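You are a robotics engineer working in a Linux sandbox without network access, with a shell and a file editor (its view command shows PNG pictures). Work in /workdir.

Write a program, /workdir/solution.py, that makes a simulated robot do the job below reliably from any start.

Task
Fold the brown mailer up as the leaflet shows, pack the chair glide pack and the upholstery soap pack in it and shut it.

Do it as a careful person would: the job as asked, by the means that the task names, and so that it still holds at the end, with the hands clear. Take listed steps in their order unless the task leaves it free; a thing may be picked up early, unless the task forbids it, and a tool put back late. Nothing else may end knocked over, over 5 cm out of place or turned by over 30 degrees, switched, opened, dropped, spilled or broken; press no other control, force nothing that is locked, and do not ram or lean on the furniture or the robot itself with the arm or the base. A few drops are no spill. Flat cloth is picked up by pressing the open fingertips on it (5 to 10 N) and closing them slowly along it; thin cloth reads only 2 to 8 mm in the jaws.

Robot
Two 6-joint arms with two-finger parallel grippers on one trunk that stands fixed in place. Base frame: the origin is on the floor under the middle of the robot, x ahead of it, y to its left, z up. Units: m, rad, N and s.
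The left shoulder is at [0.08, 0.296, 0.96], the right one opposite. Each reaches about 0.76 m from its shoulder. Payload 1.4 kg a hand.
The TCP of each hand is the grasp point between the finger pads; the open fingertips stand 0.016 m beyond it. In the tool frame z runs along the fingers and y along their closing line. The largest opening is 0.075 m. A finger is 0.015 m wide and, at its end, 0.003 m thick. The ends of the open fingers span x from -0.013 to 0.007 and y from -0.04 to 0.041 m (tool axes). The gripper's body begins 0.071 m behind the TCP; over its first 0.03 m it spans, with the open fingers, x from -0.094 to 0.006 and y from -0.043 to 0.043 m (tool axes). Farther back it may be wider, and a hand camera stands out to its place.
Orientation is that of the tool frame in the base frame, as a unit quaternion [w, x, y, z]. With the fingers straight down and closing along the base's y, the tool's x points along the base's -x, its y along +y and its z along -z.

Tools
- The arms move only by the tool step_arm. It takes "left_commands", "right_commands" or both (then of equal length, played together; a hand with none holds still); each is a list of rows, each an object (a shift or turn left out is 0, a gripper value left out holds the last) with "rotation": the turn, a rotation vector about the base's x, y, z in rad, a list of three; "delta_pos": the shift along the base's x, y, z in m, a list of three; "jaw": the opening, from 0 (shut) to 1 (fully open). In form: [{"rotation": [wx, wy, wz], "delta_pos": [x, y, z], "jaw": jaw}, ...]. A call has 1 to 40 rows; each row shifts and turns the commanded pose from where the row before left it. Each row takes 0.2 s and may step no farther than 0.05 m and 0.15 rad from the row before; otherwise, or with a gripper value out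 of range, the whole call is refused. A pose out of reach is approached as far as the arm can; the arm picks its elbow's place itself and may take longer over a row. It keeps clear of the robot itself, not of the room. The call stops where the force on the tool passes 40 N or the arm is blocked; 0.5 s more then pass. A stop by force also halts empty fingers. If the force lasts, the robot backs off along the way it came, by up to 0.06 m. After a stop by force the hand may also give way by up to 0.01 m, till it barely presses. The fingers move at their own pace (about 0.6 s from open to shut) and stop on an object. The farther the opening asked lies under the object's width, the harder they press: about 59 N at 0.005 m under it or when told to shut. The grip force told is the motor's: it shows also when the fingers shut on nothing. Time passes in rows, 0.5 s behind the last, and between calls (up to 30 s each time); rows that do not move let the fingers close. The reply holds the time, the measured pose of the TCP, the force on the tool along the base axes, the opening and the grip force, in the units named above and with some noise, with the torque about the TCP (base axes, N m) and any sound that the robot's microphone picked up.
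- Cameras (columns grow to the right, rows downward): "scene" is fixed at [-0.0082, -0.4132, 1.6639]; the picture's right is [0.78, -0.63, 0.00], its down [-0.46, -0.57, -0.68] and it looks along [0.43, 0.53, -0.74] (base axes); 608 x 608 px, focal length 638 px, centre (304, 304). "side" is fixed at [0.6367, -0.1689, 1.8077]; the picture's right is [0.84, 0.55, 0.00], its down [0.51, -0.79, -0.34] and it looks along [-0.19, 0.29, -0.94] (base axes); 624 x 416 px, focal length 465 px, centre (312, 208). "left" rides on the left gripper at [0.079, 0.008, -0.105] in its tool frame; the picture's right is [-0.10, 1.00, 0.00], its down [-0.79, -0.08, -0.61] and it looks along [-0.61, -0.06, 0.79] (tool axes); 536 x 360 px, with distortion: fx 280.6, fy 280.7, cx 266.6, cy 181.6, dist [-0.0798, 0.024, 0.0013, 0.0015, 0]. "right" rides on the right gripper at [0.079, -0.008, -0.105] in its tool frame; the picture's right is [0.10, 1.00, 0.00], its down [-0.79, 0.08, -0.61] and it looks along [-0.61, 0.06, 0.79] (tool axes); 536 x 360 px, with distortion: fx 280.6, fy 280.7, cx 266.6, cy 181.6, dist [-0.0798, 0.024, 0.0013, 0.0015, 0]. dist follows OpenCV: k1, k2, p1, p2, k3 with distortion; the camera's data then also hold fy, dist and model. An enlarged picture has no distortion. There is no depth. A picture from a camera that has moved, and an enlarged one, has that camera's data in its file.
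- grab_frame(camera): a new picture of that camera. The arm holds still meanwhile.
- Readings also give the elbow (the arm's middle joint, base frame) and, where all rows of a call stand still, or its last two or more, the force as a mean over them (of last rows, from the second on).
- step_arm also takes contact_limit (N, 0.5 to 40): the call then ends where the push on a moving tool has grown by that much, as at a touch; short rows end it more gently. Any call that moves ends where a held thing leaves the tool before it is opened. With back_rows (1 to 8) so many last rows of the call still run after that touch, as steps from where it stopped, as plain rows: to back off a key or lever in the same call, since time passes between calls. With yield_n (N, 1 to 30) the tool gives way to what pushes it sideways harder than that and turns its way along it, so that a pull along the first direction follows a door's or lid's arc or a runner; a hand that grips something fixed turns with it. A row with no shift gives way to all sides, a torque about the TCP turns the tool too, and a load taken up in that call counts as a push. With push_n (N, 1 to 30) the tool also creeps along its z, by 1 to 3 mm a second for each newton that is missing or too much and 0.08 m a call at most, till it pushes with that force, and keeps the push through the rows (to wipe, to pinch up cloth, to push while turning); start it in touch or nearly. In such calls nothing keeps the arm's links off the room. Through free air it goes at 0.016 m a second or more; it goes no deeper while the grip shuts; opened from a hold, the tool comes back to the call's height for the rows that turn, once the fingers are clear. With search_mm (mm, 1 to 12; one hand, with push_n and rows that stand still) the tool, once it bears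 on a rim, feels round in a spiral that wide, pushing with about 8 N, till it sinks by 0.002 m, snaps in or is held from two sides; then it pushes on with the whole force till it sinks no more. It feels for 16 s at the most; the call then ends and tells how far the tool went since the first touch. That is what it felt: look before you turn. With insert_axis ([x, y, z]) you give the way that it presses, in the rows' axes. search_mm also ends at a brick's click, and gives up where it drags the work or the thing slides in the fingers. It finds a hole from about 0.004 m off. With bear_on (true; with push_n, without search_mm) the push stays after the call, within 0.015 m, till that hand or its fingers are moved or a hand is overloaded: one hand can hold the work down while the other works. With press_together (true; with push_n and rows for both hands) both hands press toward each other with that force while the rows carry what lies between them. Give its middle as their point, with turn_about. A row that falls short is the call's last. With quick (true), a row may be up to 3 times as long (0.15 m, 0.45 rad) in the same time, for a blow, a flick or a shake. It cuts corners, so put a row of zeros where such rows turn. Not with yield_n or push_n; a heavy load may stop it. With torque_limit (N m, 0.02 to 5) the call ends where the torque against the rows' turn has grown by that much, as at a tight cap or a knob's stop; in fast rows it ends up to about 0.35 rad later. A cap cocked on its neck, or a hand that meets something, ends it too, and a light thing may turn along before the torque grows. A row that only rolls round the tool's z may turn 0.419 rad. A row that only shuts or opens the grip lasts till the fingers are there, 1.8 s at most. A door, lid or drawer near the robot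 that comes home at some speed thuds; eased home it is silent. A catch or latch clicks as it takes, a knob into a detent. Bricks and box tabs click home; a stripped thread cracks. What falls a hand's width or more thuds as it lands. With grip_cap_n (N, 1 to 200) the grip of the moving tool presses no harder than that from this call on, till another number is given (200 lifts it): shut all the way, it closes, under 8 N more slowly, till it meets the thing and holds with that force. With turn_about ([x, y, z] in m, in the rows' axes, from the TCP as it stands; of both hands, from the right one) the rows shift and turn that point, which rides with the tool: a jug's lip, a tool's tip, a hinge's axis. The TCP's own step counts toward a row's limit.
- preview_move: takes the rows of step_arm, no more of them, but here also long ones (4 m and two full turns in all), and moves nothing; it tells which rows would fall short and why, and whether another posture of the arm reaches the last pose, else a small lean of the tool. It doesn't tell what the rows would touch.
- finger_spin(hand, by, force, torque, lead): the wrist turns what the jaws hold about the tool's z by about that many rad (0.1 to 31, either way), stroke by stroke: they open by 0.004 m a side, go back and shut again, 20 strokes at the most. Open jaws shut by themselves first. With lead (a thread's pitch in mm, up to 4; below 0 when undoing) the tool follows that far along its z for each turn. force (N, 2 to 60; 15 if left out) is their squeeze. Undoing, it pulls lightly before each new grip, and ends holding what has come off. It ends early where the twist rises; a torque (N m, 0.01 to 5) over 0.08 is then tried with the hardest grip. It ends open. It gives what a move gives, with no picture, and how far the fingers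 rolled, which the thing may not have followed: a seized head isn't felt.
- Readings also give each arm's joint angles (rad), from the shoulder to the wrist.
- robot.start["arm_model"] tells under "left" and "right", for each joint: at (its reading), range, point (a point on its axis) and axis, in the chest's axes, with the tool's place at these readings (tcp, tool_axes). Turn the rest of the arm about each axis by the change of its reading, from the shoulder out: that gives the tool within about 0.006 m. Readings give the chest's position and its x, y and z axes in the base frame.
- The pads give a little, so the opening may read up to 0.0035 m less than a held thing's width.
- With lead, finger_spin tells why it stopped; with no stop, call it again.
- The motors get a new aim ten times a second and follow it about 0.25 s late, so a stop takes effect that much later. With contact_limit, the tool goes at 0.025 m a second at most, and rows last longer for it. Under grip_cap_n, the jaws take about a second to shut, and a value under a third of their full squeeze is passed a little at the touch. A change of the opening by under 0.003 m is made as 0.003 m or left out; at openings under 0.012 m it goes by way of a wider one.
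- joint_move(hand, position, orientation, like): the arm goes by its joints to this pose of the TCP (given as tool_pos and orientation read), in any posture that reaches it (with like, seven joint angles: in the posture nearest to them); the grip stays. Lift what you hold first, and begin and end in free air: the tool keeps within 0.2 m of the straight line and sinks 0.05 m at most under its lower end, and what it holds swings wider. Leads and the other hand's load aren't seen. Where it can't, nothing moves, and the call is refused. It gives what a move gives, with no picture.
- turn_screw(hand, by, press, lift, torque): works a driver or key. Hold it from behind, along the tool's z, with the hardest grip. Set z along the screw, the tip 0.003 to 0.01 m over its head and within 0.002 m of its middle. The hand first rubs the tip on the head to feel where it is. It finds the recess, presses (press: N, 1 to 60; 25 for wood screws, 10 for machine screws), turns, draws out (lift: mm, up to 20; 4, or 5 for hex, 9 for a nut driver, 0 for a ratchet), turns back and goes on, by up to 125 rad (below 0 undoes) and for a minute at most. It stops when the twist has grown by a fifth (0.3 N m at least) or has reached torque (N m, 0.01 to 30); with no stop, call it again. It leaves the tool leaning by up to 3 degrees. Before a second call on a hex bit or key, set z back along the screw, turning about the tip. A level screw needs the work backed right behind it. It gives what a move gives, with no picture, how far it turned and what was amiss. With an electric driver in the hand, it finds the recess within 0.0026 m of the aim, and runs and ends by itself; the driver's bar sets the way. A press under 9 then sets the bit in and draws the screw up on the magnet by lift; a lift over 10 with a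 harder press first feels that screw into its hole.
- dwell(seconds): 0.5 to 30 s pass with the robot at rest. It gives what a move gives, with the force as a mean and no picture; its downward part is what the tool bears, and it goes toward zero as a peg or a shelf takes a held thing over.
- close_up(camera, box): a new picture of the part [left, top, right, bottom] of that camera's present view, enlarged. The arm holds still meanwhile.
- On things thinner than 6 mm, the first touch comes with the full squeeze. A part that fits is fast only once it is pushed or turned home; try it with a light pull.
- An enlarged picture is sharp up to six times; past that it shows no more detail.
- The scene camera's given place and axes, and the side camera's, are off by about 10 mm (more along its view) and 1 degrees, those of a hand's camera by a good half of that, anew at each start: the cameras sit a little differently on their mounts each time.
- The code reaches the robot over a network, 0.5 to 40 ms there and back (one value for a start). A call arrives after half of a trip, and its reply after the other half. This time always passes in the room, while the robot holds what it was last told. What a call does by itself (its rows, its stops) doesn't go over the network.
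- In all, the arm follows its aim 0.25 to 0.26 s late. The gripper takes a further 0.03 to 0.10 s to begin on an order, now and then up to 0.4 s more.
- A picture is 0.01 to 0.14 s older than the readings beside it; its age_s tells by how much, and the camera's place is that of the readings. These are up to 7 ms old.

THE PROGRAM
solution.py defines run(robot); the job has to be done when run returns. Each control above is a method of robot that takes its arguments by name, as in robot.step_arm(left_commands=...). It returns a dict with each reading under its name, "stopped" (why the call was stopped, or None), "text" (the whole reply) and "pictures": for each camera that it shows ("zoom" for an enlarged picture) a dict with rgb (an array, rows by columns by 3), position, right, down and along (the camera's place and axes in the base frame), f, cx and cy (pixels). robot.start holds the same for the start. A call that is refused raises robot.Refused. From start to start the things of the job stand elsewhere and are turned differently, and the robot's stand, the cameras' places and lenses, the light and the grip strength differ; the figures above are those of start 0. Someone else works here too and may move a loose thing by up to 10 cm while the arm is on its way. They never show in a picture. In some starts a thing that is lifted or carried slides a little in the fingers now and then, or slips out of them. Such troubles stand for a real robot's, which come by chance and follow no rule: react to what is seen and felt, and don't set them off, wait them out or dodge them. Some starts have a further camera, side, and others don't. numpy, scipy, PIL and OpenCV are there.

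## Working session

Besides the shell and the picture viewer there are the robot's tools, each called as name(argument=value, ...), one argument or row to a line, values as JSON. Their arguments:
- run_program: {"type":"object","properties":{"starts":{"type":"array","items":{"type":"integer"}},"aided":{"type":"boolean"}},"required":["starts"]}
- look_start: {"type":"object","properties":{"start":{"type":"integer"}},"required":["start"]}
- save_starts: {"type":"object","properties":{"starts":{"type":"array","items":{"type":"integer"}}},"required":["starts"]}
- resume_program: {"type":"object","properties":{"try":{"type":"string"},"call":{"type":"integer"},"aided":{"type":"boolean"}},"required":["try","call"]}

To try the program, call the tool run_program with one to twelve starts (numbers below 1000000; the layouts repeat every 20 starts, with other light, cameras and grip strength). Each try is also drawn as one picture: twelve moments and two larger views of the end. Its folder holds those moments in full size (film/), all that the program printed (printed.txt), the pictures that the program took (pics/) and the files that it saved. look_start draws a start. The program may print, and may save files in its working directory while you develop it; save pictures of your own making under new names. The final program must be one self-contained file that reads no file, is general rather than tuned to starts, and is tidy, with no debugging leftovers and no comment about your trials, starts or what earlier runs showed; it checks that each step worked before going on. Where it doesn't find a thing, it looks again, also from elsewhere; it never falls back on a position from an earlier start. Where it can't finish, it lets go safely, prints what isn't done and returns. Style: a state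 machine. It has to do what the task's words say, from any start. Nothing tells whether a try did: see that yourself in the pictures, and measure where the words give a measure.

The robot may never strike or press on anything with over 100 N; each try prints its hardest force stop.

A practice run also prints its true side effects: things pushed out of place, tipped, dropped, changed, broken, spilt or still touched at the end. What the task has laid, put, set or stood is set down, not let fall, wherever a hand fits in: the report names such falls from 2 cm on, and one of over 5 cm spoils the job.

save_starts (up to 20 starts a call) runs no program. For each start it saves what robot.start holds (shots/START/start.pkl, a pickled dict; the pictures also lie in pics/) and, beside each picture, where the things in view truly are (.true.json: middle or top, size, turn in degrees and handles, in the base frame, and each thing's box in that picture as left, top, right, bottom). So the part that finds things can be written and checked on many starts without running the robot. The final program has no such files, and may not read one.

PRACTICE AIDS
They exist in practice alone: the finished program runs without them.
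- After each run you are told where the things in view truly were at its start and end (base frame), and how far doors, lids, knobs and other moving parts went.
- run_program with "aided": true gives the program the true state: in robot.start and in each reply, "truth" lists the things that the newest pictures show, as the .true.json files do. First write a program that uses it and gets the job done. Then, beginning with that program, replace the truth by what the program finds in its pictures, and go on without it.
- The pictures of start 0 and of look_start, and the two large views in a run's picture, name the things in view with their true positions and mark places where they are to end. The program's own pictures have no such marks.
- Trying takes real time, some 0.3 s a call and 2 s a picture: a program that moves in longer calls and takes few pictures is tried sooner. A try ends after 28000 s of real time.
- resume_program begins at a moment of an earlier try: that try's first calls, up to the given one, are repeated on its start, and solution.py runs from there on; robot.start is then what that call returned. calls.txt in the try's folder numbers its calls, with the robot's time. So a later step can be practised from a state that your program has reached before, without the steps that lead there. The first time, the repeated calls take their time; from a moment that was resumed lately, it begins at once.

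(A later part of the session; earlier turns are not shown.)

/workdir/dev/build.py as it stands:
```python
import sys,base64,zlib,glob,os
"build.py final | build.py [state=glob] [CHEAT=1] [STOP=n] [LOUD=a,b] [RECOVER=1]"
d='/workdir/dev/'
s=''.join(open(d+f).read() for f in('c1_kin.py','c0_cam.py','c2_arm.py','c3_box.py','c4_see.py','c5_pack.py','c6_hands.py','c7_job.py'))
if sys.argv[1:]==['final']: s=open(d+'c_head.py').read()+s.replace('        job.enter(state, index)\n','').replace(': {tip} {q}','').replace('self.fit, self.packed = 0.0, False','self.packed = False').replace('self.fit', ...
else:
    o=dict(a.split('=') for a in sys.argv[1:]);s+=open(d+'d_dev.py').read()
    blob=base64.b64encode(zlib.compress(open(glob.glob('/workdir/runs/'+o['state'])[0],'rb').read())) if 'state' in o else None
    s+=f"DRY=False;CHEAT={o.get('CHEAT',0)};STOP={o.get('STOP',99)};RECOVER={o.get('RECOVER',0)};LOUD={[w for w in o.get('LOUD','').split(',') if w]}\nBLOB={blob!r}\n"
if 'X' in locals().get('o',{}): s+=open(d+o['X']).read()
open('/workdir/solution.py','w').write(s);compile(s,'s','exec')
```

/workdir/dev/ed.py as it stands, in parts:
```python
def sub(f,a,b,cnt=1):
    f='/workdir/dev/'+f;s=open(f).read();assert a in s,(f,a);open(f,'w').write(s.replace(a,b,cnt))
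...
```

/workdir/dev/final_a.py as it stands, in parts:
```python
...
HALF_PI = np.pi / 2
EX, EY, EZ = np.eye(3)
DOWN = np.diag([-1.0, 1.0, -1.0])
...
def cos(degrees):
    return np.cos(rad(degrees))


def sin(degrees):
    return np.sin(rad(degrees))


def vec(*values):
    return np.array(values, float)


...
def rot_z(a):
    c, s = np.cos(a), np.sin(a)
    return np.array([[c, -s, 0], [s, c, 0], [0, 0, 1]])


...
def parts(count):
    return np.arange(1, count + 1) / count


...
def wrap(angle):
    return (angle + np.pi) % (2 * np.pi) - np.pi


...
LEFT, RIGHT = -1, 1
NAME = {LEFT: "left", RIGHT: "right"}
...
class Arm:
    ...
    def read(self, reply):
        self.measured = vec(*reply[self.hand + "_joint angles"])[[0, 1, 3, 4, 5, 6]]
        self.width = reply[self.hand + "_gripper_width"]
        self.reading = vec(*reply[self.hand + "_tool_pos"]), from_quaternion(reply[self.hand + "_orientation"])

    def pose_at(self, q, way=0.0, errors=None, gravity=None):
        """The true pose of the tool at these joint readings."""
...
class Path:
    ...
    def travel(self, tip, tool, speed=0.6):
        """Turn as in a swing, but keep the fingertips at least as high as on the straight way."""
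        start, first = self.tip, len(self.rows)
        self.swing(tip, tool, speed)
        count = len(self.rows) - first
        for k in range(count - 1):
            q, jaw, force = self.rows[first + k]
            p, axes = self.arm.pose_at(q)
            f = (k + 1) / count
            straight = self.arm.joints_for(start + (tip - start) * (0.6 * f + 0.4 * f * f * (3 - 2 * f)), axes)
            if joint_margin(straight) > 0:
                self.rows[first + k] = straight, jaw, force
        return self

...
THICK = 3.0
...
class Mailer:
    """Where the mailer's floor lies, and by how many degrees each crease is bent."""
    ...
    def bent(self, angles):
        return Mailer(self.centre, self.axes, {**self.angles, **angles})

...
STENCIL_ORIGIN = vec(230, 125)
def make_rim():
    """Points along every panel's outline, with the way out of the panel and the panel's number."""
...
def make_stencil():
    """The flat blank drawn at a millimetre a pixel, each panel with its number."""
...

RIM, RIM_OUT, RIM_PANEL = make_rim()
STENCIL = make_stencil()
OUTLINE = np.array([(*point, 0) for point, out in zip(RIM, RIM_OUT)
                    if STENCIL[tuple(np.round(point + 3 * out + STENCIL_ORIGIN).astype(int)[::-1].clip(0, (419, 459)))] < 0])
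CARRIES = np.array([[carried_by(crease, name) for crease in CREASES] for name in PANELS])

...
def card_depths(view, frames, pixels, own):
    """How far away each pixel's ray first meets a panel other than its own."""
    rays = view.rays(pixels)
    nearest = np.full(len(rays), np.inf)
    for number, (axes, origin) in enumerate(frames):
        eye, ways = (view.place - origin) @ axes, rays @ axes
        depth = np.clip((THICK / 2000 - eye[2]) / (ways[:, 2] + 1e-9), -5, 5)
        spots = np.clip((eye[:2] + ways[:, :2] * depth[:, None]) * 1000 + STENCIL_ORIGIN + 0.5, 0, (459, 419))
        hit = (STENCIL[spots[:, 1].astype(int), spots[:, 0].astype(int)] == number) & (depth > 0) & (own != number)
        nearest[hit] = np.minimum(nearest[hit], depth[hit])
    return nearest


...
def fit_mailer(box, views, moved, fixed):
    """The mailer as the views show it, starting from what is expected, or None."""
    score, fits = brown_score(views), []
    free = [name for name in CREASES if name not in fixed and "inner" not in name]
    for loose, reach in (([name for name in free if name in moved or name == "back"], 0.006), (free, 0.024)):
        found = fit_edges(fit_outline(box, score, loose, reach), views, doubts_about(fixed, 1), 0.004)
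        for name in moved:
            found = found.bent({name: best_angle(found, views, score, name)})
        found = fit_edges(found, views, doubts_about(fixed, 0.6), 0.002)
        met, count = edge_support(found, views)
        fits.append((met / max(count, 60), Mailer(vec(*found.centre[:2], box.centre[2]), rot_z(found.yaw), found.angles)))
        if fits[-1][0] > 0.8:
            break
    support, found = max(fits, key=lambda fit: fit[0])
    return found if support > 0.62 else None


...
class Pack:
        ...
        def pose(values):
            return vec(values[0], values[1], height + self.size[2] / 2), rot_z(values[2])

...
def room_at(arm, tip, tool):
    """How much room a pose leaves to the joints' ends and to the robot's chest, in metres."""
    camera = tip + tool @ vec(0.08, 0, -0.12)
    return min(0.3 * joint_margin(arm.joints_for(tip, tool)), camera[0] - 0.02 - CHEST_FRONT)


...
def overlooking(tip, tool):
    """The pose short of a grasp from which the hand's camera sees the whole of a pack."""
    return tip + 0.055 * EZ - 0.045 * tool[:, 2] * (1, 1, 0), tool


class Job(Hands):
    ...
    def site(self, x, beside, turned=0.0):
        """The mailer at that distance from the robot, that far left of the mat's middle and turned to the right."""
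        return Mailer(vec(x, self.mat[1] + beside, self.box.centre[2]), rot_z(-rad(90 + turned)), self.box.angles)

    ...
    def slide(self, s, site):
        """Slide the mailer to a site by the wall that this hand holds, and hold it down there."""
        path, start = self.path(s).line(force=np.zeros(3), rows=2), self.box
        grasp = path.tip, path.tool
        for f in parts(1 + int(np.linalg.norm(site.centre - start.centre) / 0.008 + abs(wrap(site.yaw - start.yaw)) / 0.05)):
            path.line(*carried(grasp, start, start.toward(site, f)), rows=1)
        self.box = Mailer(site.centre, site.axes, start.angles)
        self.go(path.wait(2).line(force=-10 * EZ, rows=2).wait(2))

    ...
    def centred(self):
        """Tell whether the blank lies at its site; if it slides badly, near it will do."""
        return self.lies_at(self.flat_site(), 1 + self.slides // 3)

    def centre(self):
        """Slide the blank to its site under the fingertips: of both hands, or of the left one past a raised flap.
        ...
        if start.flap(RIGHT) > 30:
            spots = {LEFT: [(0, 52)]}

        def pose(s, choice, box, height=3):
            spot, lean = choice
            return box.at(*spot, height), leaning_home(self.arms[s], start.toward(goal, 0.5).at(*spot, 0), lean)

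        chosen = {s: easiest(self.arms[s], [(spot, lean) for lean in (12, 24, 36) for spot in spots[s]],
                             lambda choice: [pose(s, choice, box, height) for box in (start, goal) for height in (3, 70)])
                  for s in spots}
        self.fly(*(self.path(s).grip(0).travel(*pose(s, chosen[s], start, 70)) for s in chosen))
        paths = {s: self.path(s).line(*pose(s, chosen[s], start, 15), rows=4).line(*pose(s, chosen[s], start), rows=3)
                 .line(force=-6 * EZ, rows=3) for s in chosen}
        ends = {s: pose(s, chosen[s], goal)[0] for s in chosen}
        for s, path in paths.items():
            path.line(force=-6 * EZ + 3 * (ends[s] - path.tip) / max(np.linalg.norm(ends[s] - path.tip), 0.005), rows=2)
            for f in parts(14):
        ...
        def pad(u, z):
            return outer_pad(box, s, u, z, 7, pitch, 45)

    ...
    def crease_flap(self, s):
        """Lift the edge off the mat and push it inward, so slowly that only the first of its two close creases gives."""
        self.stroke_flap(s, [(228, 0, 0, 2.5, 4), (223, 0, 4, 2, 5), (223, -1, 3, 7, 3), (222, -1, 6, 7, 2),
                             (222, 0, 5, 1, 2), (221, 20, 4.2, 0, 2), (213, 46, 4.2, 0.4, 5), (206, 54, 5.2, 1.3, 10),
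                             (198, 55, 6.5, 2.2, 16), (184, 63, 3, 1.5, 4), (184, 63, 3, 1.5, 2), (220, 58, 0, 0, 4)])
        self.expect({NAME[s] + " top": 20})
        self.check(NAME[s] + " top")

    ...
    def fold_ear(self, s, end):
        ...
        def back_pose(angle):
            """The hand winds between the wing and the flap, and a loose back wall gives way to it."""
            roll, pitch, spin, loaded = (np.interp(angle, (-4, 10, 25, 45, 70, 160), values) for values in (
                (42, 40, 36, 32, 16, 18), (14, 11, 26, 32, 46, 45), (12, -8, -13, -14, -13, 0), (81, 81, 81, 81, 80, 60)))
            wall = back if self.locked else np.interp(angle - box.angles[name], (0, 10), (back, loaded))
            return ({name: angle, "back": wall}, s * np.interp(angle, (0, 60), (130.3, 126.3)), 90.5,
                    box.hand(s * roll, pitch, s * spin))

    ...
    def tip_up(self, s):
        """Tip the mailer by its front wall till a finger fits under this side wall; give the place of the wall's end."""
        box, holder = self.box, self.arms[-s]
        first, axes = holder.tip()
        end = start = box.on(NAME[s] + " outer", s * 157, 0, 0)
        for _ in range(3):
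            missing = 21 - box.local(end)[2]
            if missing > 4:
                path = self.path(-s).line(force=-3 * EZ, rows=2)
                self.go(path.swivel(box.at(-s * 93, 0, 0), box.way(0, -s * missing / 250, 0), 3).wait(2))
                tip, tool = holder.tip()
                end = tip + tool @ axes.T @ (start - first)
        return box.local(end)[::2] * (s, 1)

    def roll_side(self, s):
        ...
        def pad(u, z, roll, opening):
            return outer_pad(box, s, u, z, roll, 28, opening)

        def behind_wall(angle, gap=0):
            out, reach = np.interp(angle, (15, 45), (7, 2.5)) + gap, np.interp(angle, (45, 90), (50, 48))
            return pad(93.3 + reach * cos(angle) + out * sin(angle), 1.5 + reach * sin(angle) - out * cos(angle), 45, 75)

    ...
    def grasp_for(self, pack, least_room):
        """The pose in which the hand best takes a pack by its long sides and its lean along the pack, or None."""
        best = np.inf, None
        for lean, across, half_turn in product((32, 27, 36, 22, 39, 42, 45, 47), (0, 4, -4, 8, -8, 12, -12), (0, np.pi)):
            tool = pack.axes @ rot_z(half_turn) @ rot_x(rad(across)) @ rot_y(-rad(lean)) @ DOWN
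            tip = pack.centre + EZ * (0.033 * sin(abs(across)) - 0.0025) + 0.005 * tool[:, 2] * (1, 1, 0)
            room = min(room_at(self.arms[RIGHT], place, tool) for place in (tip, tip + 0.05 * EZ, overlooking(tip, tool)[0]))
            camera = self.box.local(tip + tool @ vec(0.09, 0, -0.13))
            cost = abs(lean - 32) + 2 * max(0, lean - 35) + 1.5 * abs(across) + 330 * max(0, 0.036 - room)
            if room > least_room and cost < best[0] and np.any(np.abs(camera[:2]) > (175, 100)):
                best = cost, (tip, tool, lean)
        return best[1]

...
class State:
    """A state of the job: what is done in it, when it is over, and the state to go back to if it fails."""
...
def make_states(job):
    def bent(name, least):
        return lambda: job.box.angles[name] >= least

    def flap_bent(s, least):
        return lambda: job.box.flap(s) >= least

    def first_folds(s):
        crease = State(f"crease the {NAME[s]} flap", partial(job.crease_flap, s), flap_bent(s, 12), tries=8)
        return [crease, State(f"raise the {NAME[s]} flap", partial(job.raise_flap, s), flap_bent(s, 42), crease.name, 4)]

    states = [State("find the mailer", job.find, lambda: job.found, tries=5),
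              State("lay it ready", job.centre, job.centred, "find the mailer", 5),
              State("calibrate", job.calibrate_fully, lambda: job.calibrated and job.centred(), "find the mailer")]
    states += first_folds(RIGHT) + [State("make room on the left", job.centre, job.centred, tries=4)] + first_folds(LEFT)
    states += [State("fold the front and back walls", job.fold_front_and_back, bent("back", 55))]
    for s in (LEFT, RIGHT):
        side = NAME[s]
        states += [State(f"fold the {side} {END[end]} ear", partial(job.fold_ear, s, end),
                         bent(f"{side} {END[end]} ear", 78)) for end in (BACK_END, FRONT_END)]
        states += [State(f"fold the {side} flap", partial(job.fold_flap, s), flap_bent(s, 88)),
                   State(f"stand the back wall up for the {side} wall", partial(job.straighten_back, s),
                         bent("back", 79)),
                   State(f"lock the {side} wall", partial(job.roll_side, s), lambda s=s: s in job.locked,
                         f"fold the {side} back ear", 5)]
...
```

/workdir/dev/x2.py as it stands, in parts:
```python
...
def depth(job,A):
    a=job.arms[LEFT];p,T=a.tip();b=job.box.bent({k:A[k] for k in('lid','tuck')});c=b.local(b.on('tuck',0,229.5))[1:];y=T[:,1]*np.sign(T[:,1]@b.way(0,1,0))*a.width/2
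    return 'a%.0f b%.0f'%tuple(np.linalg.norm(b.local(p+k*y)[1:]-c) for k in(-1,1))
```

```bash
cd /workdir/dev; python3 - <<'E'
from ed import sub
sub('c4_see.py','''RIM, RIM_OUT, RIM_PANEL = make_rim()
STENCIL = make_stencil()
OUTLINE = np.array([(*point, 0) for point, out in zip(RIM, RIM_OUT)
                    if STENCIL[tuple(np.round(point + 3 * out + STENCIL_ORIGIN).astype(int)[::-1].clip(0, (419, 459)))] < 0])
''','''def panel_at(spots):
    """The number of the panel at each of these places on the flat blank, or -1."""
    spots = np.clip(spots + STENCIL_ORIGIN + 0.5, 0, (459, 419)).astype(int)
    return STENCIL[spots[:, 1], spots[:, 0]]


RIM, RIM_OUT, RIM_PANEL = make_rim()
STENCIL = make_stencil()
OUTLINE = np.insert(RIM[panel_at(RIM + 3 * RIM_OUT) < 0], 2, 0, axis=1)
''')
sub('c4_see.py','''        spots = np.clip((eye[:2] + ways[:, :2] * depth[:, None]) * 1000 + STENCIL_ORIGIN + 0.5, 0, (459, 419))
        hit = (STENCIL[spots[:, 1].astype(int), spots[:, 0].astype(int)] == number) & (depth > 0) & (own != number)
''','''        hit = (panel_at((eye[:2] + ways[:, :2] * depth[:, None]) * 1000) == number) & (depth > 0) & (own != number)
''')
sub('c4_see.py','''        fits.append((met / max(count, 60), Mailer(vec(*found.centre[:2], box.centre[2]), rot_z(found.yaw), found.angles)))
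''','''        level = Mailer(vec(*found.centre[:2], box.centre[2]), rot_z(found.yaw), found.angles)
        fits.append((met / max(count, 60), level))
''')
f='c7_job.py'
sub(f,'''        for f in parts(1 + int(np.linalg.norm(site.centre - start.centre) / 0.008 + abs(wrap(site.yaw - start.yaw)) / 0.05)):
''','''        rows = np.linalg.norm(site.centre - start.centre) / 0.008 + abs(wrap(site.yaw - start.yaw)) / 0.05
        for f in parts(1 + int(rows)):
''')
sub(f,'''                             lambda choice: [pose(s, choice, box, height) for box in (start, goal) for height in (3, 70)])''','''                             lambda choice: [pose(s, choice, box, z) for box in (start, goal) for z in (3, 70)])''')
sub(f,'''"""Lift the edge off the mat and push it inward, so slowly that only the first of its two close creases gives."""''','''"""Lift the edge off the mat and push it inward, so slowly that only the first of two close creases gives."""''')
sub(f,'''                (42, 40, 36, 32, 16, 18), (14, 11, 26, 32, 46, 45), (12, -8, -13, -14, -13, 0), (81, 81, 81, 81, 80, 60)))''','''                (42, 40, 36, 32, 16, 18), (14, 11, 26, 32, 46, 45),
                (12, -8, -13, -14, -13, 0), (81, 81, 81, 81, 80, 60)))''')
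sub(f,'''till a finger fits under this side wall; give the place of the wall's end."""''','''till a finger fits under this side wall; give where that wall ends."""''')
sub(f,'''            return pad(93.3 + reach * cos(angle) + out * sin(angle), 1.5 + reach * sin(angle) - out * cos(angle), 45, 75)''','''            u, z = reach * cos(angle) + out * sin(angle), reach * sin(angle) - out * cos(angle)
            return pad(93.3 + u, THICK / 2 + z, 45, 75)''')
sub(f,'''        for lean, across, half_turn in product((32, 27, 36, 22, 39, 42, 45, 47), (0, 4, -4, 8, -8, 12, -12), (0, np.pi)):''','''        leans = (32, 27, 36, 22, 39, 42, 45, 47)
        for lean, across, half_turn in product(leans, (0, 4, -4, 8, -8, 12, -12), (0, np.pi)):''')
sub(f,'''            room = min(room_at(self.arms[RIGHT], place, tool) for place in (tip, tip + 0.05 * EZ, overlooking(tip, tool)[0]))''','''            places = tip, tip + 0.05 * EZ, overlooking(tip, tool)[0]
            room = min(room_at(self.arms[RIGHT], place, tool) for place in places)''')
sub(f,'''        return [crease, State(f"raise the {NAME[s]} flap", partial(job.raise_flap, s), flap_bent(s, 42), crease.name, 4)]''','''        lift = State(f"raise the {NAME[s]} flap", partial(job.raise_flap, s), flap_bent(s, 42), crease.name, 4)
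        return [crease, lift]''')
sub(f,'''              State("calibrate", job.calibrate_fully, lambda: job.calibrated and job.centred(), "find the mailer")]
    states += first_folds(RIGHT) + [State("make room on the left", job.centre, job.centred, tries=4)] + first_folds(LEFT)
    states += [State("fold the front and back walls", job.fold_front_and_back, bent("back", 55))]
''','''              State("calibrate", job.calibrate_fully, lambda: job.calibrated and job.centred(), "find the mailer"),
              *first_folds(RIGHT),
              State("make room on the left", job.centre, job.centred, tries=4),
              *first_folds(LEFT),
              State("fold the front and back walls", job.fold_front_and_back, bent("back", 55))]
''')
sub('c1_kin.py','EX, EY, EZ = np.eye(3)','EZ = np.array([0.0, 0.0, 1.0])')
sub('c2_arm.py','p, axes = self.arm.pose_at(q)\n','axes = self.arm.pose_at(q)[1]\n')
E
grep -n "\bEX\b\|\bEY\b" *.py old/x_geo.py | grep -v final_a | cut -c1-100 | head
python3 build.py final; cd ..; awk 'length>120{print NR": "$0}' solution.py; python3 - <<'E'
import numpy as np
a={};b={};exec(open('/workdir/dev/final_a.py').read(),a);exec(open('/workdir/solution.py').read(),b)
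print(a['OUTLINE'].shape,b['OUTLINE'].shape, a['OUTLINE'].shape==b['OUTLINE'].shape and np.abs(a['OUTLINE']-b['OUTLINE']).max())
E
cd dev; python3 build.py; ./dr.sh 30 30 3 10; python3 build.py final; cp ../solution.py final_a.py
```

```text
(452, 3) (452, 3) 0.0
0 3 [0.382 0.098] 633 s  | 
0 10 [0.486 0.294] 637 s  | 
```

run_program(
  starts=[101,102,103,104,105,106,107,108,109,110,111,112],
  aided=false,
)

```text
start 101: the program ran to its end; ended at 1134 s after 356 calls; force stops 0; side effects: none; picture: runs/121_start101/film.png
truly, at the start (base frame, m): brown mailer middle [0.411, 0.241, 0.741], turned -68.0 degrees; chair glide pack middle [0.586, -0.086, 0.749], turned 142.0 degrees; brown mailer inside top [0.415, 0.242, 0.743], turned -68.0 degrees; upholstery soap pack middle [0.65, -0.194, 0.749], turned -49.0 degrees; brown mailer front wall middle [0.33, 0.208, 0.741], turned to 0.0 degrees (shut 90.0, open 0.0); brown mailer left front ear middle [0.288, 0.315, 0.741], turned to -0.0 degrees (shut 90.0, open 0.0); brown mailer left outer wall middle [0.364, 0.357, 0.741], turned to -0.0 degrees (shut 90.0, open 0.0); brown mailer left wall top middle [0.351, 0.389, 0.741], turned to 0.0 degrees (shut 90.0, open 0.0); brown mailer right front ear middle [0.375, 0.102, 0.741], turned to -0.0 degrees (shut 90.0, open 0.0); brown mailer left inner wall middle [0.338, 0.421, 0.741], turned to 0.0 degrees (shut 90.0, open 0.0); brown mailer back wall middle [0.493, 0.274, 0.741], turned to -0.0 degrees (shut 90.0, open 0.0); brown mailer right outer wall middle [0.459, 0.125, 0.741], turned to -0.0 degrees (shut 90.0, open 0.0); brown mailer left back ear middle [0.448, 0.38, 0.741], turned to 0.0 degrees (shut 90.0, open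 0.0); brown mailer right wall top middle [0.472, 0.093, 0.741], turned to 0.0 degrees (shut 90.0, open 0.0); brown mailer right back ear middle [0.535, 0.167, 0.741], turned to 0.0 degrees (shut 90.0, open 0.0); brown mailer right inner wall middle [0.485, 0.061, 0.741], turned to 0.0 degrees (shut 90.0, open 0.0)
truly, at the end (base frame, m): brown mailer middle [0.431, 0.165, 0.741], turned -90.0 degrees; chair glide pack middle [0.439, 0.204, 0.752], turned 178.0 degrees; brown mailer inside top [0.435, 0.165, 0.743], turned -90.0 degrees; upholstery soap pack middle [0.44, 0.135, 0.752], turned 1.0 degrees; brown mailer right wall top middle [0.432, 0.074, 0.804], turned to 94.9 degrees (shut 90.0, open 0.0); brown mailer left wall top middle [0.431, 0.255, 0.805], turned to 84.7 degrees (shut 90.0, open 0.0); brown mailer right outer wall middle [0.432, 0.071, 0.773], turned to 89.6 degrees (shut 90.0, open 0.0); brown mailer right front ear middle [0.4, 0.074, 0.772], turned to 89.5 degrees (shut 90.0, open 0.0); brown mailer left outer wall middle [0.431, 0.258, 0.773], turned to 89.6 degrees (shut 90.0, open 0.0); brown mailer right inner wall middle [0.432, 0.078, 0.773], turned to 85.3 degrees (shut 90.0, open 0.0); brown mailer right lid wing middle [0.433, 0.084, 0.779], turned to 93.8 degrees (shut 90.0, open 0.0); brown mailer left front ear middle [0.399, 0.255, 0.772], turned to 89.5 degrees (shut 90.0, open 0.0); brown mailer left lid wing middle [0.432, 0.247, 0.779], turned to 89.1 degrees (shut 90.0, open 0.0); brown mailer left inner wall middle [0.431, 0.251, 0.774], turned to 94.7 degrees (shut 90.0, open 0.0); brown mailer right back ear middle [0.463, 0.075, 0.771], turned to 89.5 degrees (shut 90.0, open 0.0); brown mailer left back ear middle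 [0.461, 0.255, 0.771], turned to 89.5 degrees (shut 90.0, open 0.0)
truly, parts that move: brown mailer front wall turns from 90 (shut) to 0 (open) degrees: 0 at the start, 0 to 90.7 on the way, 89.3 at the end; brown mailer left front ear turns from 90 (shut) to 0 (open) degrees: -0 at the start, -0 to 163 on the way, 89.5 at the end; brown mailer left outer wall turns from 90 (shut) to 0 (open) degrees: -0 at the start, -0.2 to 90 on the way, 89.6 at the end; brown mailer left wall top turns from 90 (shut) to 0 (open) degrees: 0 at the start, -0.7 to 157.2 on the way, 84.7 at the end; brown mailer right front ear turns from 90 (shut) to 0 (open) degrees: -0 at the start, -0 to 158.5 on the way, 89.5 at the end; brown mailer left inner wall turns from 90 (shut) to 0 (open) degrees: 0 at the start, -1.2 to 109.9 on the way, 94.7 at the end; brown mailer back wall turns from 90 (shut) to 0 (open) degrees: -0 at the start, -0.6 to 139.4 on the way, 91.1 at the end; brown mailer right outer wall turns from 90 (shut) to 0 (open) degrees: -0 at the start, -1.5 to 90.5 on the way, 89.6 at the end
The mailer is folded, packed and shut.

start 102: the program ran to its end; ended at 1139 s after 337 calls; force stops 0; side effects: none; picture: runs/121_start102/film.png
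truly, at the start (base frame, m): brown mailer middle [0.246, 0.178, 0.741], turned -94.0 degrees; chair glide pack middle [0.518, -0.243, 0.749], turned -131.0 degrees; brown mailer inside top [0.25, 0.178, 0.743], turned -94.0 degrees; upholstery soap pack middle [0.508, -0.078, 0.749], turned 26.0 degrees; brown mailer back wall middle [0.334, 0.171, 0.741], turned to -0.0 degrees (shut 90.0, open 0.0); brown mailer right back ear middle [0.324, 0.057, 0.741], turned to 0.0 degrees (shut 90.0, open 0.0); brown mailer right outer wall middle [0.237, 0.053, 0.741], turned to -0.0 degrees (shut 90.0, open 0.0); brown mailer lid middle [0.42, 0.165, 0.741], turned to -0.0 degrees (shut 90.0, open 0.0); brown mailer right lid wing middle [0.413, 0.06, 0.741], turned to 0.0 degrees (shut 90.0, open 0.0); brown mailer left back ear middle [0.341, 0.286, 0.741], turned to 0.0 degrees (shut 90.0, open 0.0); brown mailer right wall top middle [0.234, 0.018, 0.741], turned to 0.0 degrees (shut 90.0, open 0.0); brown mailer front wall middle [0.159, 0.185, 0.741], turned to 0.0 degrees (shut 90.0, open 0.0); brown mailer left outer wall middle [0.256, 0.303, 0.741], turned to -0.0 degrees (shut 90.0, open 0.0); brown mailer right front ear middle [0.151, 0.07, 0.741], turned to -0.0 degrees (shut 90.0, open 0.0); brown mailer left lid wing middle [0.429, 0.27, 0.741], turned to 0.0 degrees (shut 90.0, open 0.0); brown mailer right inner wall middle [0.232, -0.016, 0.741], turned to 0.0 degrees (shut 90.0, open 0.0)
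truly, at the end (base frame, m): brown mailer middle [0.434, 0.11, 0.741], turned -91.0 degrees; chair glide pack middle [0.433, 0.148, 0.752], turned 178.0 degrees; brown mailer inside top [0.438, 0.11, 0.743], turned -91.0 degrees; upholstery soap pack middle [0.435, 0.083, 0.752], turned -1.0 degrees; brown mailer right wall top middle [0.432, 0.02, 0.805], turned to 85.9 degrees (shut 90.0, open 0.0); brown mailer right front ear middle [0.401, 0.021, 0.771], turned to 89.5 degrees (shut 90.0, open 0.0); brown mailer left lid wing middle [0.472, 0.189, 0.861], turned to 96.6 degrees (shut 90.0, open 0.0); brown mailer left wall top middle [0.436, 0.2, 0.805], turned to 83.7 degrees (shut 90.0, open 0.0); brown mailer right inner wall middle [0.432, 0.024, 0.774], turned to 93.5 degrees (shut 90.0, open 0.0); brown mailer right outer wall middle [0.432, 0.016, 0.773], turned to 89.6 degrees (shut 90.0, open 0.0); brown mailer front wall middle [0.378, 0.111, 0.773], turned to 90.4 degrees (shut 90.0, open 0.0); brown mailer right lid wing middle [0.491, 0.003, 0.86], turned to 0.1 degrees (shut 90.0, open 0.0); brown mailer left outer wall middle [0.436, 0.204, 0.773], turned to 89.6 degrees (shut 90.0, open 0.0); brown mailer left front ear middle [0.405, 0.201, 0.771], turned to 89.5 degrees (shut 90.0, open 0.0); brown mailer left inner wall middle [0.436, 0.196, 0.774], turned to 95.6 degrees (shut 90.0, open 0.0); brown mailer right back ear middle [0.464, 0.019, 0.772], turned to 89.5 degrees (shut 90.0, open 0.0)
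truly, parts that move: brown mailer back wall turns from 90 (shut) to 0 (open) degrees: -0 at the start, -0.4 to 140.1 on the way, 89.2 at the end; brown mailer right back ear turns from 90 (shut) to 0 (open) degrees: 0 at the start, -8.2 to 164.5 on the way, 89.5 at the end; brown mailer right outer wall turns from 90 (shut) to 0 (open) degrees: -0 at the start, -0 to 90.5 on the way, 89.6 at the end; brown mailer lid turns from 90 (shut) to 0 (open) degrees: -0 at the start, -5.7 to 10.8 on the way, -1.5 at the end; brown mailer right lid wing turns from 90 (shut) to 0 (open) degrees: 0 at the start, -0.4 to 0.1 on the way, 0.1 at the end; brown mailer left back ear turns from 90 (shut) to 0 (open) degrees: 0 at the start, -8.2 to 159 on the way, 89.5 at the end; brown mailer right wall top turns from 90 (shut) to 0 (open) degrees: 0 at the start, 0 to 157.3 on the way, 85.9 at the end; brown mailer front wall turns from 90 (shut) to 0 (open) degrees: 0 at the start, 0 to 90.7 on the way, 90.4 at the end
crease the left flap: the mailer was not seen where it should be
crease the left flap: the mailer was not seen where it should be
crease the left flap: the mailer was not seen where it should be
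Not done: fold the left wing; fold the tuck flap; fold the right wing; shut the lid; press the lid home

start 103: the program ran to its end; ended at 1113 s after 348 calls; force stops 0; side effects: none; picture: runs/121_start103/film.png
truly, at the start (base frame, m): brown mailer middle [0.337, 0.144, 0.741], turned -59.0 degrees; chair glide pack middle [0.479, -0.332, 0.749], turned -25.0 degrees; brown mailer inside top [0.34, 0.146, 0.743], turned -59.0 degrees; upholstery soap pack middle [0.568, -0.197, 0.749], turned -113.0 degrees; brown mailer back wall middle [0.412, 0.19, 0.741], turned to -0.0 degrees (shut 90.0, open 0.0); brown mailer front wall middle [0.262, 0.098, 0.741], turned to 0.0 degrees (shut 90.0, open 0.0); brown mailer left outer wall middle [0.271, 0.251, 0.741], turned to -0.0 degrees (shut 90.0, open 0.0); brown mailer left back ear middle [0.351, 0.287, 0.741], turned to 0.0 degrees (shut 90.0, open 0.0); brown mailer right back ear middle [0.471, 0.091, 0.741], turned to 0.0 degrees (shut 90.0, open 0.0); brown mailer right outer wall middle [0.402, 0.037, 0.741], turned to -0.0 degrees (shut 90.0, open 0.0); brown mailer lid middle [0.485, 0.235, 0.741], turned to -0.0 degrees (shut 90.0, open 0.0); brown mailer left wall top middle [0.253, 0.28, 0.741], turned to 0.0 degrees (shut 90.0, open 0.0); brown mailer left front ear middle [0.203, 0.197, 0.741], turned to -0.0 degrees (shut 90.0, open 0.0); brown mailer right front ear middle [0.323, 0.001, 0.741], turned to -0.0 degrees (shut 90.0, open 0.0); brown mailer right wall top middle [0.42, 0.008, 0.741], turned to 0.0 degrees (shut 90.0, open 0.0); brown mailer left lid wing middle [0.431, 0.325, 0.741], turned to 0.0 degrees (shut 90.0, open 0.0)
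truly, at the end (base frame, m): brown mailer middle [0.421, 0.019, 0.741], turned -88.0 degrees; chair glide pack middle [0.418, 0.06, 0.752], turned 4.0 degrees; brown mailer inside top [0.425, 0.019, 0.743], turned -88.0 degrees; upholstery soap pack middle [0.419, -0.005, 0.752], turned -178.0 degrees; brown mailer right wall top middle [0.425, -0.071, 0.804], turned to 94.3 degrees (shut 90.0, open 0.0); brown mailer left wall top middle [0.418, 0.109, 0.805], turned to 84.7 degrees (shut 90.0, open 0.0); brown mailer right outer wall middle [0.425, -0.074, 0.773], turned to 89.6 degrees (shut 90.0, open 0.0); brown mailer right front ear middle [0.393, -0.072, 0.772], turned to 89.8 degrees (shut 90.0, open 0.0); brown mailer left outer wall middle [0.418, 0.112, 0.773], turned to 89.6 degrees (shut 90.0, open 0.0); brown mailer right inner wall middle [0.425, -0.068, 0.773], turned to 85.7 degrees (shut 90.0, open 0.0); brown mailer left front ear middle [0.386, 0.108, 0.772], turned to 89.5 degrees (shut 90.0, open 0.0); brown mailer right lid wing middle [0.425, -0.062, 0.779], turned to 93.4 degrees (shut 90.0, open 0.0); brown mailer left inner wall middle [0.418, 0.105, 0.774], turned to 94.6 degrees (shut 90.0, open 0.0); brown mailer left lid wing middle [0.419, 0.101, 0.779], turned to 90.5 degrees (shut 90.0, open 0.0); brown mailer right back ear middle [0.456, -0.07, 0.771], turned to 89.9 degrees (shut 90.0, open 0.0); brown mailer left back ear middle [0.449, 0.11, 0.771], turned to 89.5 degrees (shut 90.0, open 0.0)
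truly, parts that move: brown mailer back wall turns from 90 (shut) to 0 (open) degrees: -0 at the start, -0.4 to 139.7 on the way, 91.1 at the end; brown mailer front wall turns from 90 (shut) to 0 (open) degrees: 0 at the start, 0 to 91.2 on the way, 89.3 at the end; brown mailer left outer wall turns from 90 (shut) to 0 (open) degrees: -0 at the start, -0.2 to 89.9 on the way, 89.6 at the end; brown mailer left back ear turns from 90 (shut) to 0 (open) degrees: 0 at the start, -7.2 to 158.6 on the way, 89.5 at the end; brown mailer right back ear turns from 90 (shut) to 0 (open) degrees: 0 at the start, -7.2 to 163.1 on the way, 89.9 at the end; brown mailer right outer wall turns from 90 (shut) to 0 (open) degrees: -0 at the start, -0 to 90.5 on the way, 89.6 at the end; brown mailer lid turns from 90 (shut) to 0 (open) degrees: -0 at the start, -12.5 to 91.3 on the way, 91.3 at the end; brown mailer left wall top turns from 90 (shut) to 0 (open) degrees: 0 at the start, 0 to 157.2 on the way, 84.7 at the end
The mailer is folded, packed and shut.

start 104: the program ran to its end; ended at 1307 s after 400 calls; force stops 0; side effects: none; picture: runs/121_start104/film.png
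truly, at the start (base frame, m): brown mailer middle [0.264, 0.28, 0.741], turned -92.0 degrees; chair glide pack middle [0.519, -0.232, 0.749], turned -118.0 degrees; brown mailer inside top [0.268, 0.279, 0.743], turned -92.0 degrees; upholstery soap pack middle [0.48, -0.055, 0.749], turned 78.0 degrees; brown mailer back wall middle [0.352, 0.276, 0.741], turned to -0.0 degrees (shut 90.0, open 0.0); brown mailer right back ear middle [0.345, 0.161, 0.741], turned to 0.0 degrees (shut 90.0, open 0.0); brown mailer right outer wall middle [0.258, 0.155, 0.741], turned to -0.0 degrees (shut 90.0, open 0.0); brown mailer lid middle [0.438, 0.272, 0.741], turned to -0.0 degrees (shut 90.0, open 0.0); brown mailer right wall top middle [0.257, 0.12, 0.741], turned to 0.0 degrees (shut 90.0, open 0.0); brown mailer right lid wing middle [0.434, 0.167, 0.741], turned to 0.0 degrees (shut 90.0, open 0.0); brown mailer front wall middle [0.176, 0.283, 0.741], turned to 0.0 degrees (shut 90.0, open 0.0); brown mailer right inner wall middle [0.255, 0.086, 0.741], turned to 0.0 degrees (shut 90.0, open 0.0); brown mailer right front ear middle [0.172, 0.168, 0.741], turned to -0.0 degrees (shut 90.0, open 0.0); brown mailer left back ear middle [0.355, 0.391, 0.741], turned to 0.0 degrees (shut 90.0, open 0.0); brown mailer left outer wall middle [0.269, 0.404, 0.741], turned to -0.0 degrees (shut 90.0, open 0.0); brown mailer left lid wing middle [0.443, 0.377, 0.741], turned to 0.0 degrees (shut 90.0, open 0.0)
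truly, at the end (base frame, m): brown mailer middle [0.423, 0.17, 0.741], turned -89.0 degrees; chair glide pack middle [0.424, 0.21, 0.752], turned -180.0 degrees; upholstery soap pack middle [0.428, 0.145, 0.752], turned 2.0 degrees; brown mailer left wall top middle [0.422, 0.26, 0.805], turned to 85.2 degrees (shut 90.0, open 0.0); brown mailer right wall top middle [0.425, 0.08, 0.805], turned to 85.6 degrees (shut 90.0, open 0.0); brown mailer left outer wall middle [0.422, 0.263, 0.773], turned to 89.6 degrees (shut 90.0, open 0.0); brown mailer right outer wall middle [0.425, 0.076, 0.773], turned to 89.6 degrees (shut 90.0, open 0.0); brown mailer left front ear middle [0.39, 0.26, 0.772], turned to 89.5 degrees (shut 90.0, open 0.0); brown mailer left lid wing middle [0.423, 0.252, 0.779], turned to 89.1 degrees (shut 90.0, open 0.0); brown mailer right front ear middle [0.393, 0.08, 0.772], turned to 90.0 degrees (shut 90.0, open 0.0); brown mailer left inner wall middle [0.422, 0.256, 0.774], turned to 94.1 degrees (shut 90.0, open 0.0); brown mailer right lid wing middle [0.425, 0.088, 0.779], turned to 89.1 degrees (shut 90.0, open 0.0); brown mailer right inner wall middle [0.425, 0.083, 0.774], turned to 93.8 degrees (shut 90.0, open 0.0); brown mailer left back ear middle [0.453, 0.26, 0.771], turned to 89.5 degrees (shut 90.0, open 0.0); teal lint roller middle [0.4, 0.555, 0.832], turned -90.0 degrees; white tray middle [0.285, -0.135, 0.752], turned -90.0 degrees
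truly, parts that move: brown mailer back wall turns from 90 (shut) to 0 (open) degrees: -0 at the start, -0.5 to 140 on the way, 91.1 at the end; brown mailer right back ear turns from 90 (shut) to 0 (open) degrees: 0 at the start, -8 to 163.1 on the way, 90.1 at the end; brown mailer right outer wall turns from 90 (shut) to 0 (open) degrees: -0 at the start, -0 to 90.5 on the way, 89.6 at the end; brown mailer lid turns from 90 (shut) to 0 (open) degrees: -0 at the start, -13.1 to 91.3 on the way, 91.3 at the end; brown mailer right wall top turns from 90 (shut) to 0 (open) degrees: 0 at the start, -1 to 157.1 on the way, 85.6 at the end; brown mailer right lid wing turns from 90 (shut) to 0 (open) degrees: 0 at the start, -1.1 to 148.9 on the way, 89.1 at the end; brown mailer front wall turns from 90 (shut) to 0 (open) degrees: 0 at the start, 0 to 90.8 on the way, 89.3 at the end; brown mailer right inner wall turns from 90 (shut) to 0 (open) degrees: 0 at the start, -1 to 110.8 on the way, 93.8 at the end
The mailer is folded, packed and shut.

start 105: the program ran to its end; ended at 1180 s after 364 calls; force stops 0; side effects: none; picture: runs/121_start105/film.png
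truly, at the start (base frame, m): brown mailer middle [0.247, 0.15, 0.742], turned -70.0 degrees; chair glide pack middle [0.492, -0.227, 0.749], turned 79.0 degrees; brown mailer inside top [0.25, 0.152, 0.743], turned -70.0 degrees; upholstery soap pack middle [0.689, -0.065, 0.749], turned -140.0 degrees; brown mailer back wall middle [0.329, 0.181, 0.742], turned to -0.0 degrees (shut 90.0, open 0.0); brown mailer lid middle [0.41, 0.21, 0.742], turned to 0.0 degrees (shut 90.0, open 0.0); brown mailer left back ear middle [0.289, 0.288, 0.742], turned to 0.0 degrees (shut 90.0, open 0.0); brown mailer left lid wing middle [0.375, 0.309, 0.742], turned to 0.1 degrees (shut 90.0, open 0.0); brown mailer left outer wall middle [0.204, 0.268, 0.742], turned to -0.0 degrees (shut 90.0, open 0.0); brown mailer right back ear middle [0.367, 0.072, 0.741], turned to 0.0 degrees (shut 90.0, open 0.0); brown mailer right lid wing middle [0.447, 0.111, 0.742], turned to 0.0 degrees (shut 90.0, open 0.0); brown mailer tuck flap middle [0.488, 0.238, 0.742], turned to 0.0 degrees (shut 90.0, open 0.0); brown mailer left wall top middle [0.192, 0.301, 0.741], turned to 0.0 degrees (shut 90.0, open 0.0); brown mailer right outer wall middle [0.289, 0.033, 0.742], turned to 0.0 degrees (shut 90.0, open 0.0); brown mailer front wall middle [0.164, 0.12, 0.742], turned to -0.0 degrees (shut 90.0, open 0.0); brown mailer left inner wall middle [0.18, 0.333, 0.742], turned to 0.0 degrees (shut 90.0, open 0.0)
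truly, at the end (base frame, m): brown mailer middle [0.431, 0.12, 0.741], turned -88.0 degrees; chair glide pack middle [0.432, 0.162, 0.752], turned 4.0 degrees; brown mailer inside top [0.435, 0.12, 0.743], turned -88.0 degrees; upholstery soap pack middle [0.43, 0.096, 0.752], turned -179.0 degrees; brown mailer right wall top middle [0.434, 0.03, 0.804], turned to 94.1 degrees (shut 90.0, open 0.0); brown mailer left wall top middle [0.427, 0.21, 0.805], turned to 86.5 degrees (shut 90.0, open 0.0); brown mailer left outer wall middle [0.427, 0.213, 0.773], turned to 89.6 degrees (shut 90.0, open 0.0); brown mailer right outer wall middle [0.434, 0.026, 0.773], turned to 89.6 degrees (shut 90.0, open 0.0); brown mailer right front ear middle [0.402, 0.029, 0.772], turned to 89.9 degrees (shut 90.0, open 0.0); brown mailer left lid wing middle [0.429, 0.202, 0.779], turned to 89.1 degrees (shut 90.0, open 0.0); brown mailer left inner wall middle [0.427, 0.206, 0.774], turned to 92.8 degrees (shut 90.0, open 0.0); brown mailer right lid wing middle [0.435, 0.038, 0.779], turned to 91.5 degrees (shut 90.0, open 0.0); brown mailer right inner wall middle [0.434, 0.033, 0.773], turned to 86.1 degrees (shut 90.0, open 0.0); brown mailer left back ear middle [0.458, 0.211, 0.771], turned to 89.5 degrees (shut 90.0, open 0.0); brown mailer right back ear middle [0.465, 0.031, 0.771], turned to 90.0 degrees (shut 90.0, open 0.0); teal lint roller middle [0.4, 0.505, 0.832], turned -90.0 degrees
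truly, parts that move: brown mailer back wall turns from 90 (shut) to 0 (open) degrees: -0 at the start, -0.5 to 139.6 on the way, 91.2 at the end; brown mailer lid turns from 90 (shut) to 0 (open) degrees: 0 at the start, -12.3 to 91.3 on the way, 91.3 at the end; brown mailer left back ear turns from 90 (shut) to 0 (open) degrees: 0 at the start, -7.1 to 158 on the way, 89.5 at the end; brown mailer left lid wing turns from 90 (shut) to 0 (open) degrees: 0.1 at the start, -0 to 158.6 on the way, 89.1 at the end; brown mailer left outer wall turns from 90 (shut) to 0 (open) degrees: -0 at the start, -0.3 to 90 on the way, 89.6 at the end; brown mailer right back ear turns from 90 (shut) to 0 (open) degrees: 0 at the start, -7.1 to 162.3 on the way, 90 at the end; brown mailer right lid wing turns from 90 (shut) to 0 (open) degrees: 0 at the start, -0.3 to 153.3 on the way, 91.5 at the end; brown mailer tuck flap turns from 90 (shut) to 0 (open) degrees: 0 at the start, -1.6 to 129.2 on the way, 88.3 at the end
The mailer is folded, packed and shut.

start 106: the program ran to its end; ended at 1280 s after 390 calls; force stops 0; side effects: none; picture: runs/121_start106/film.png
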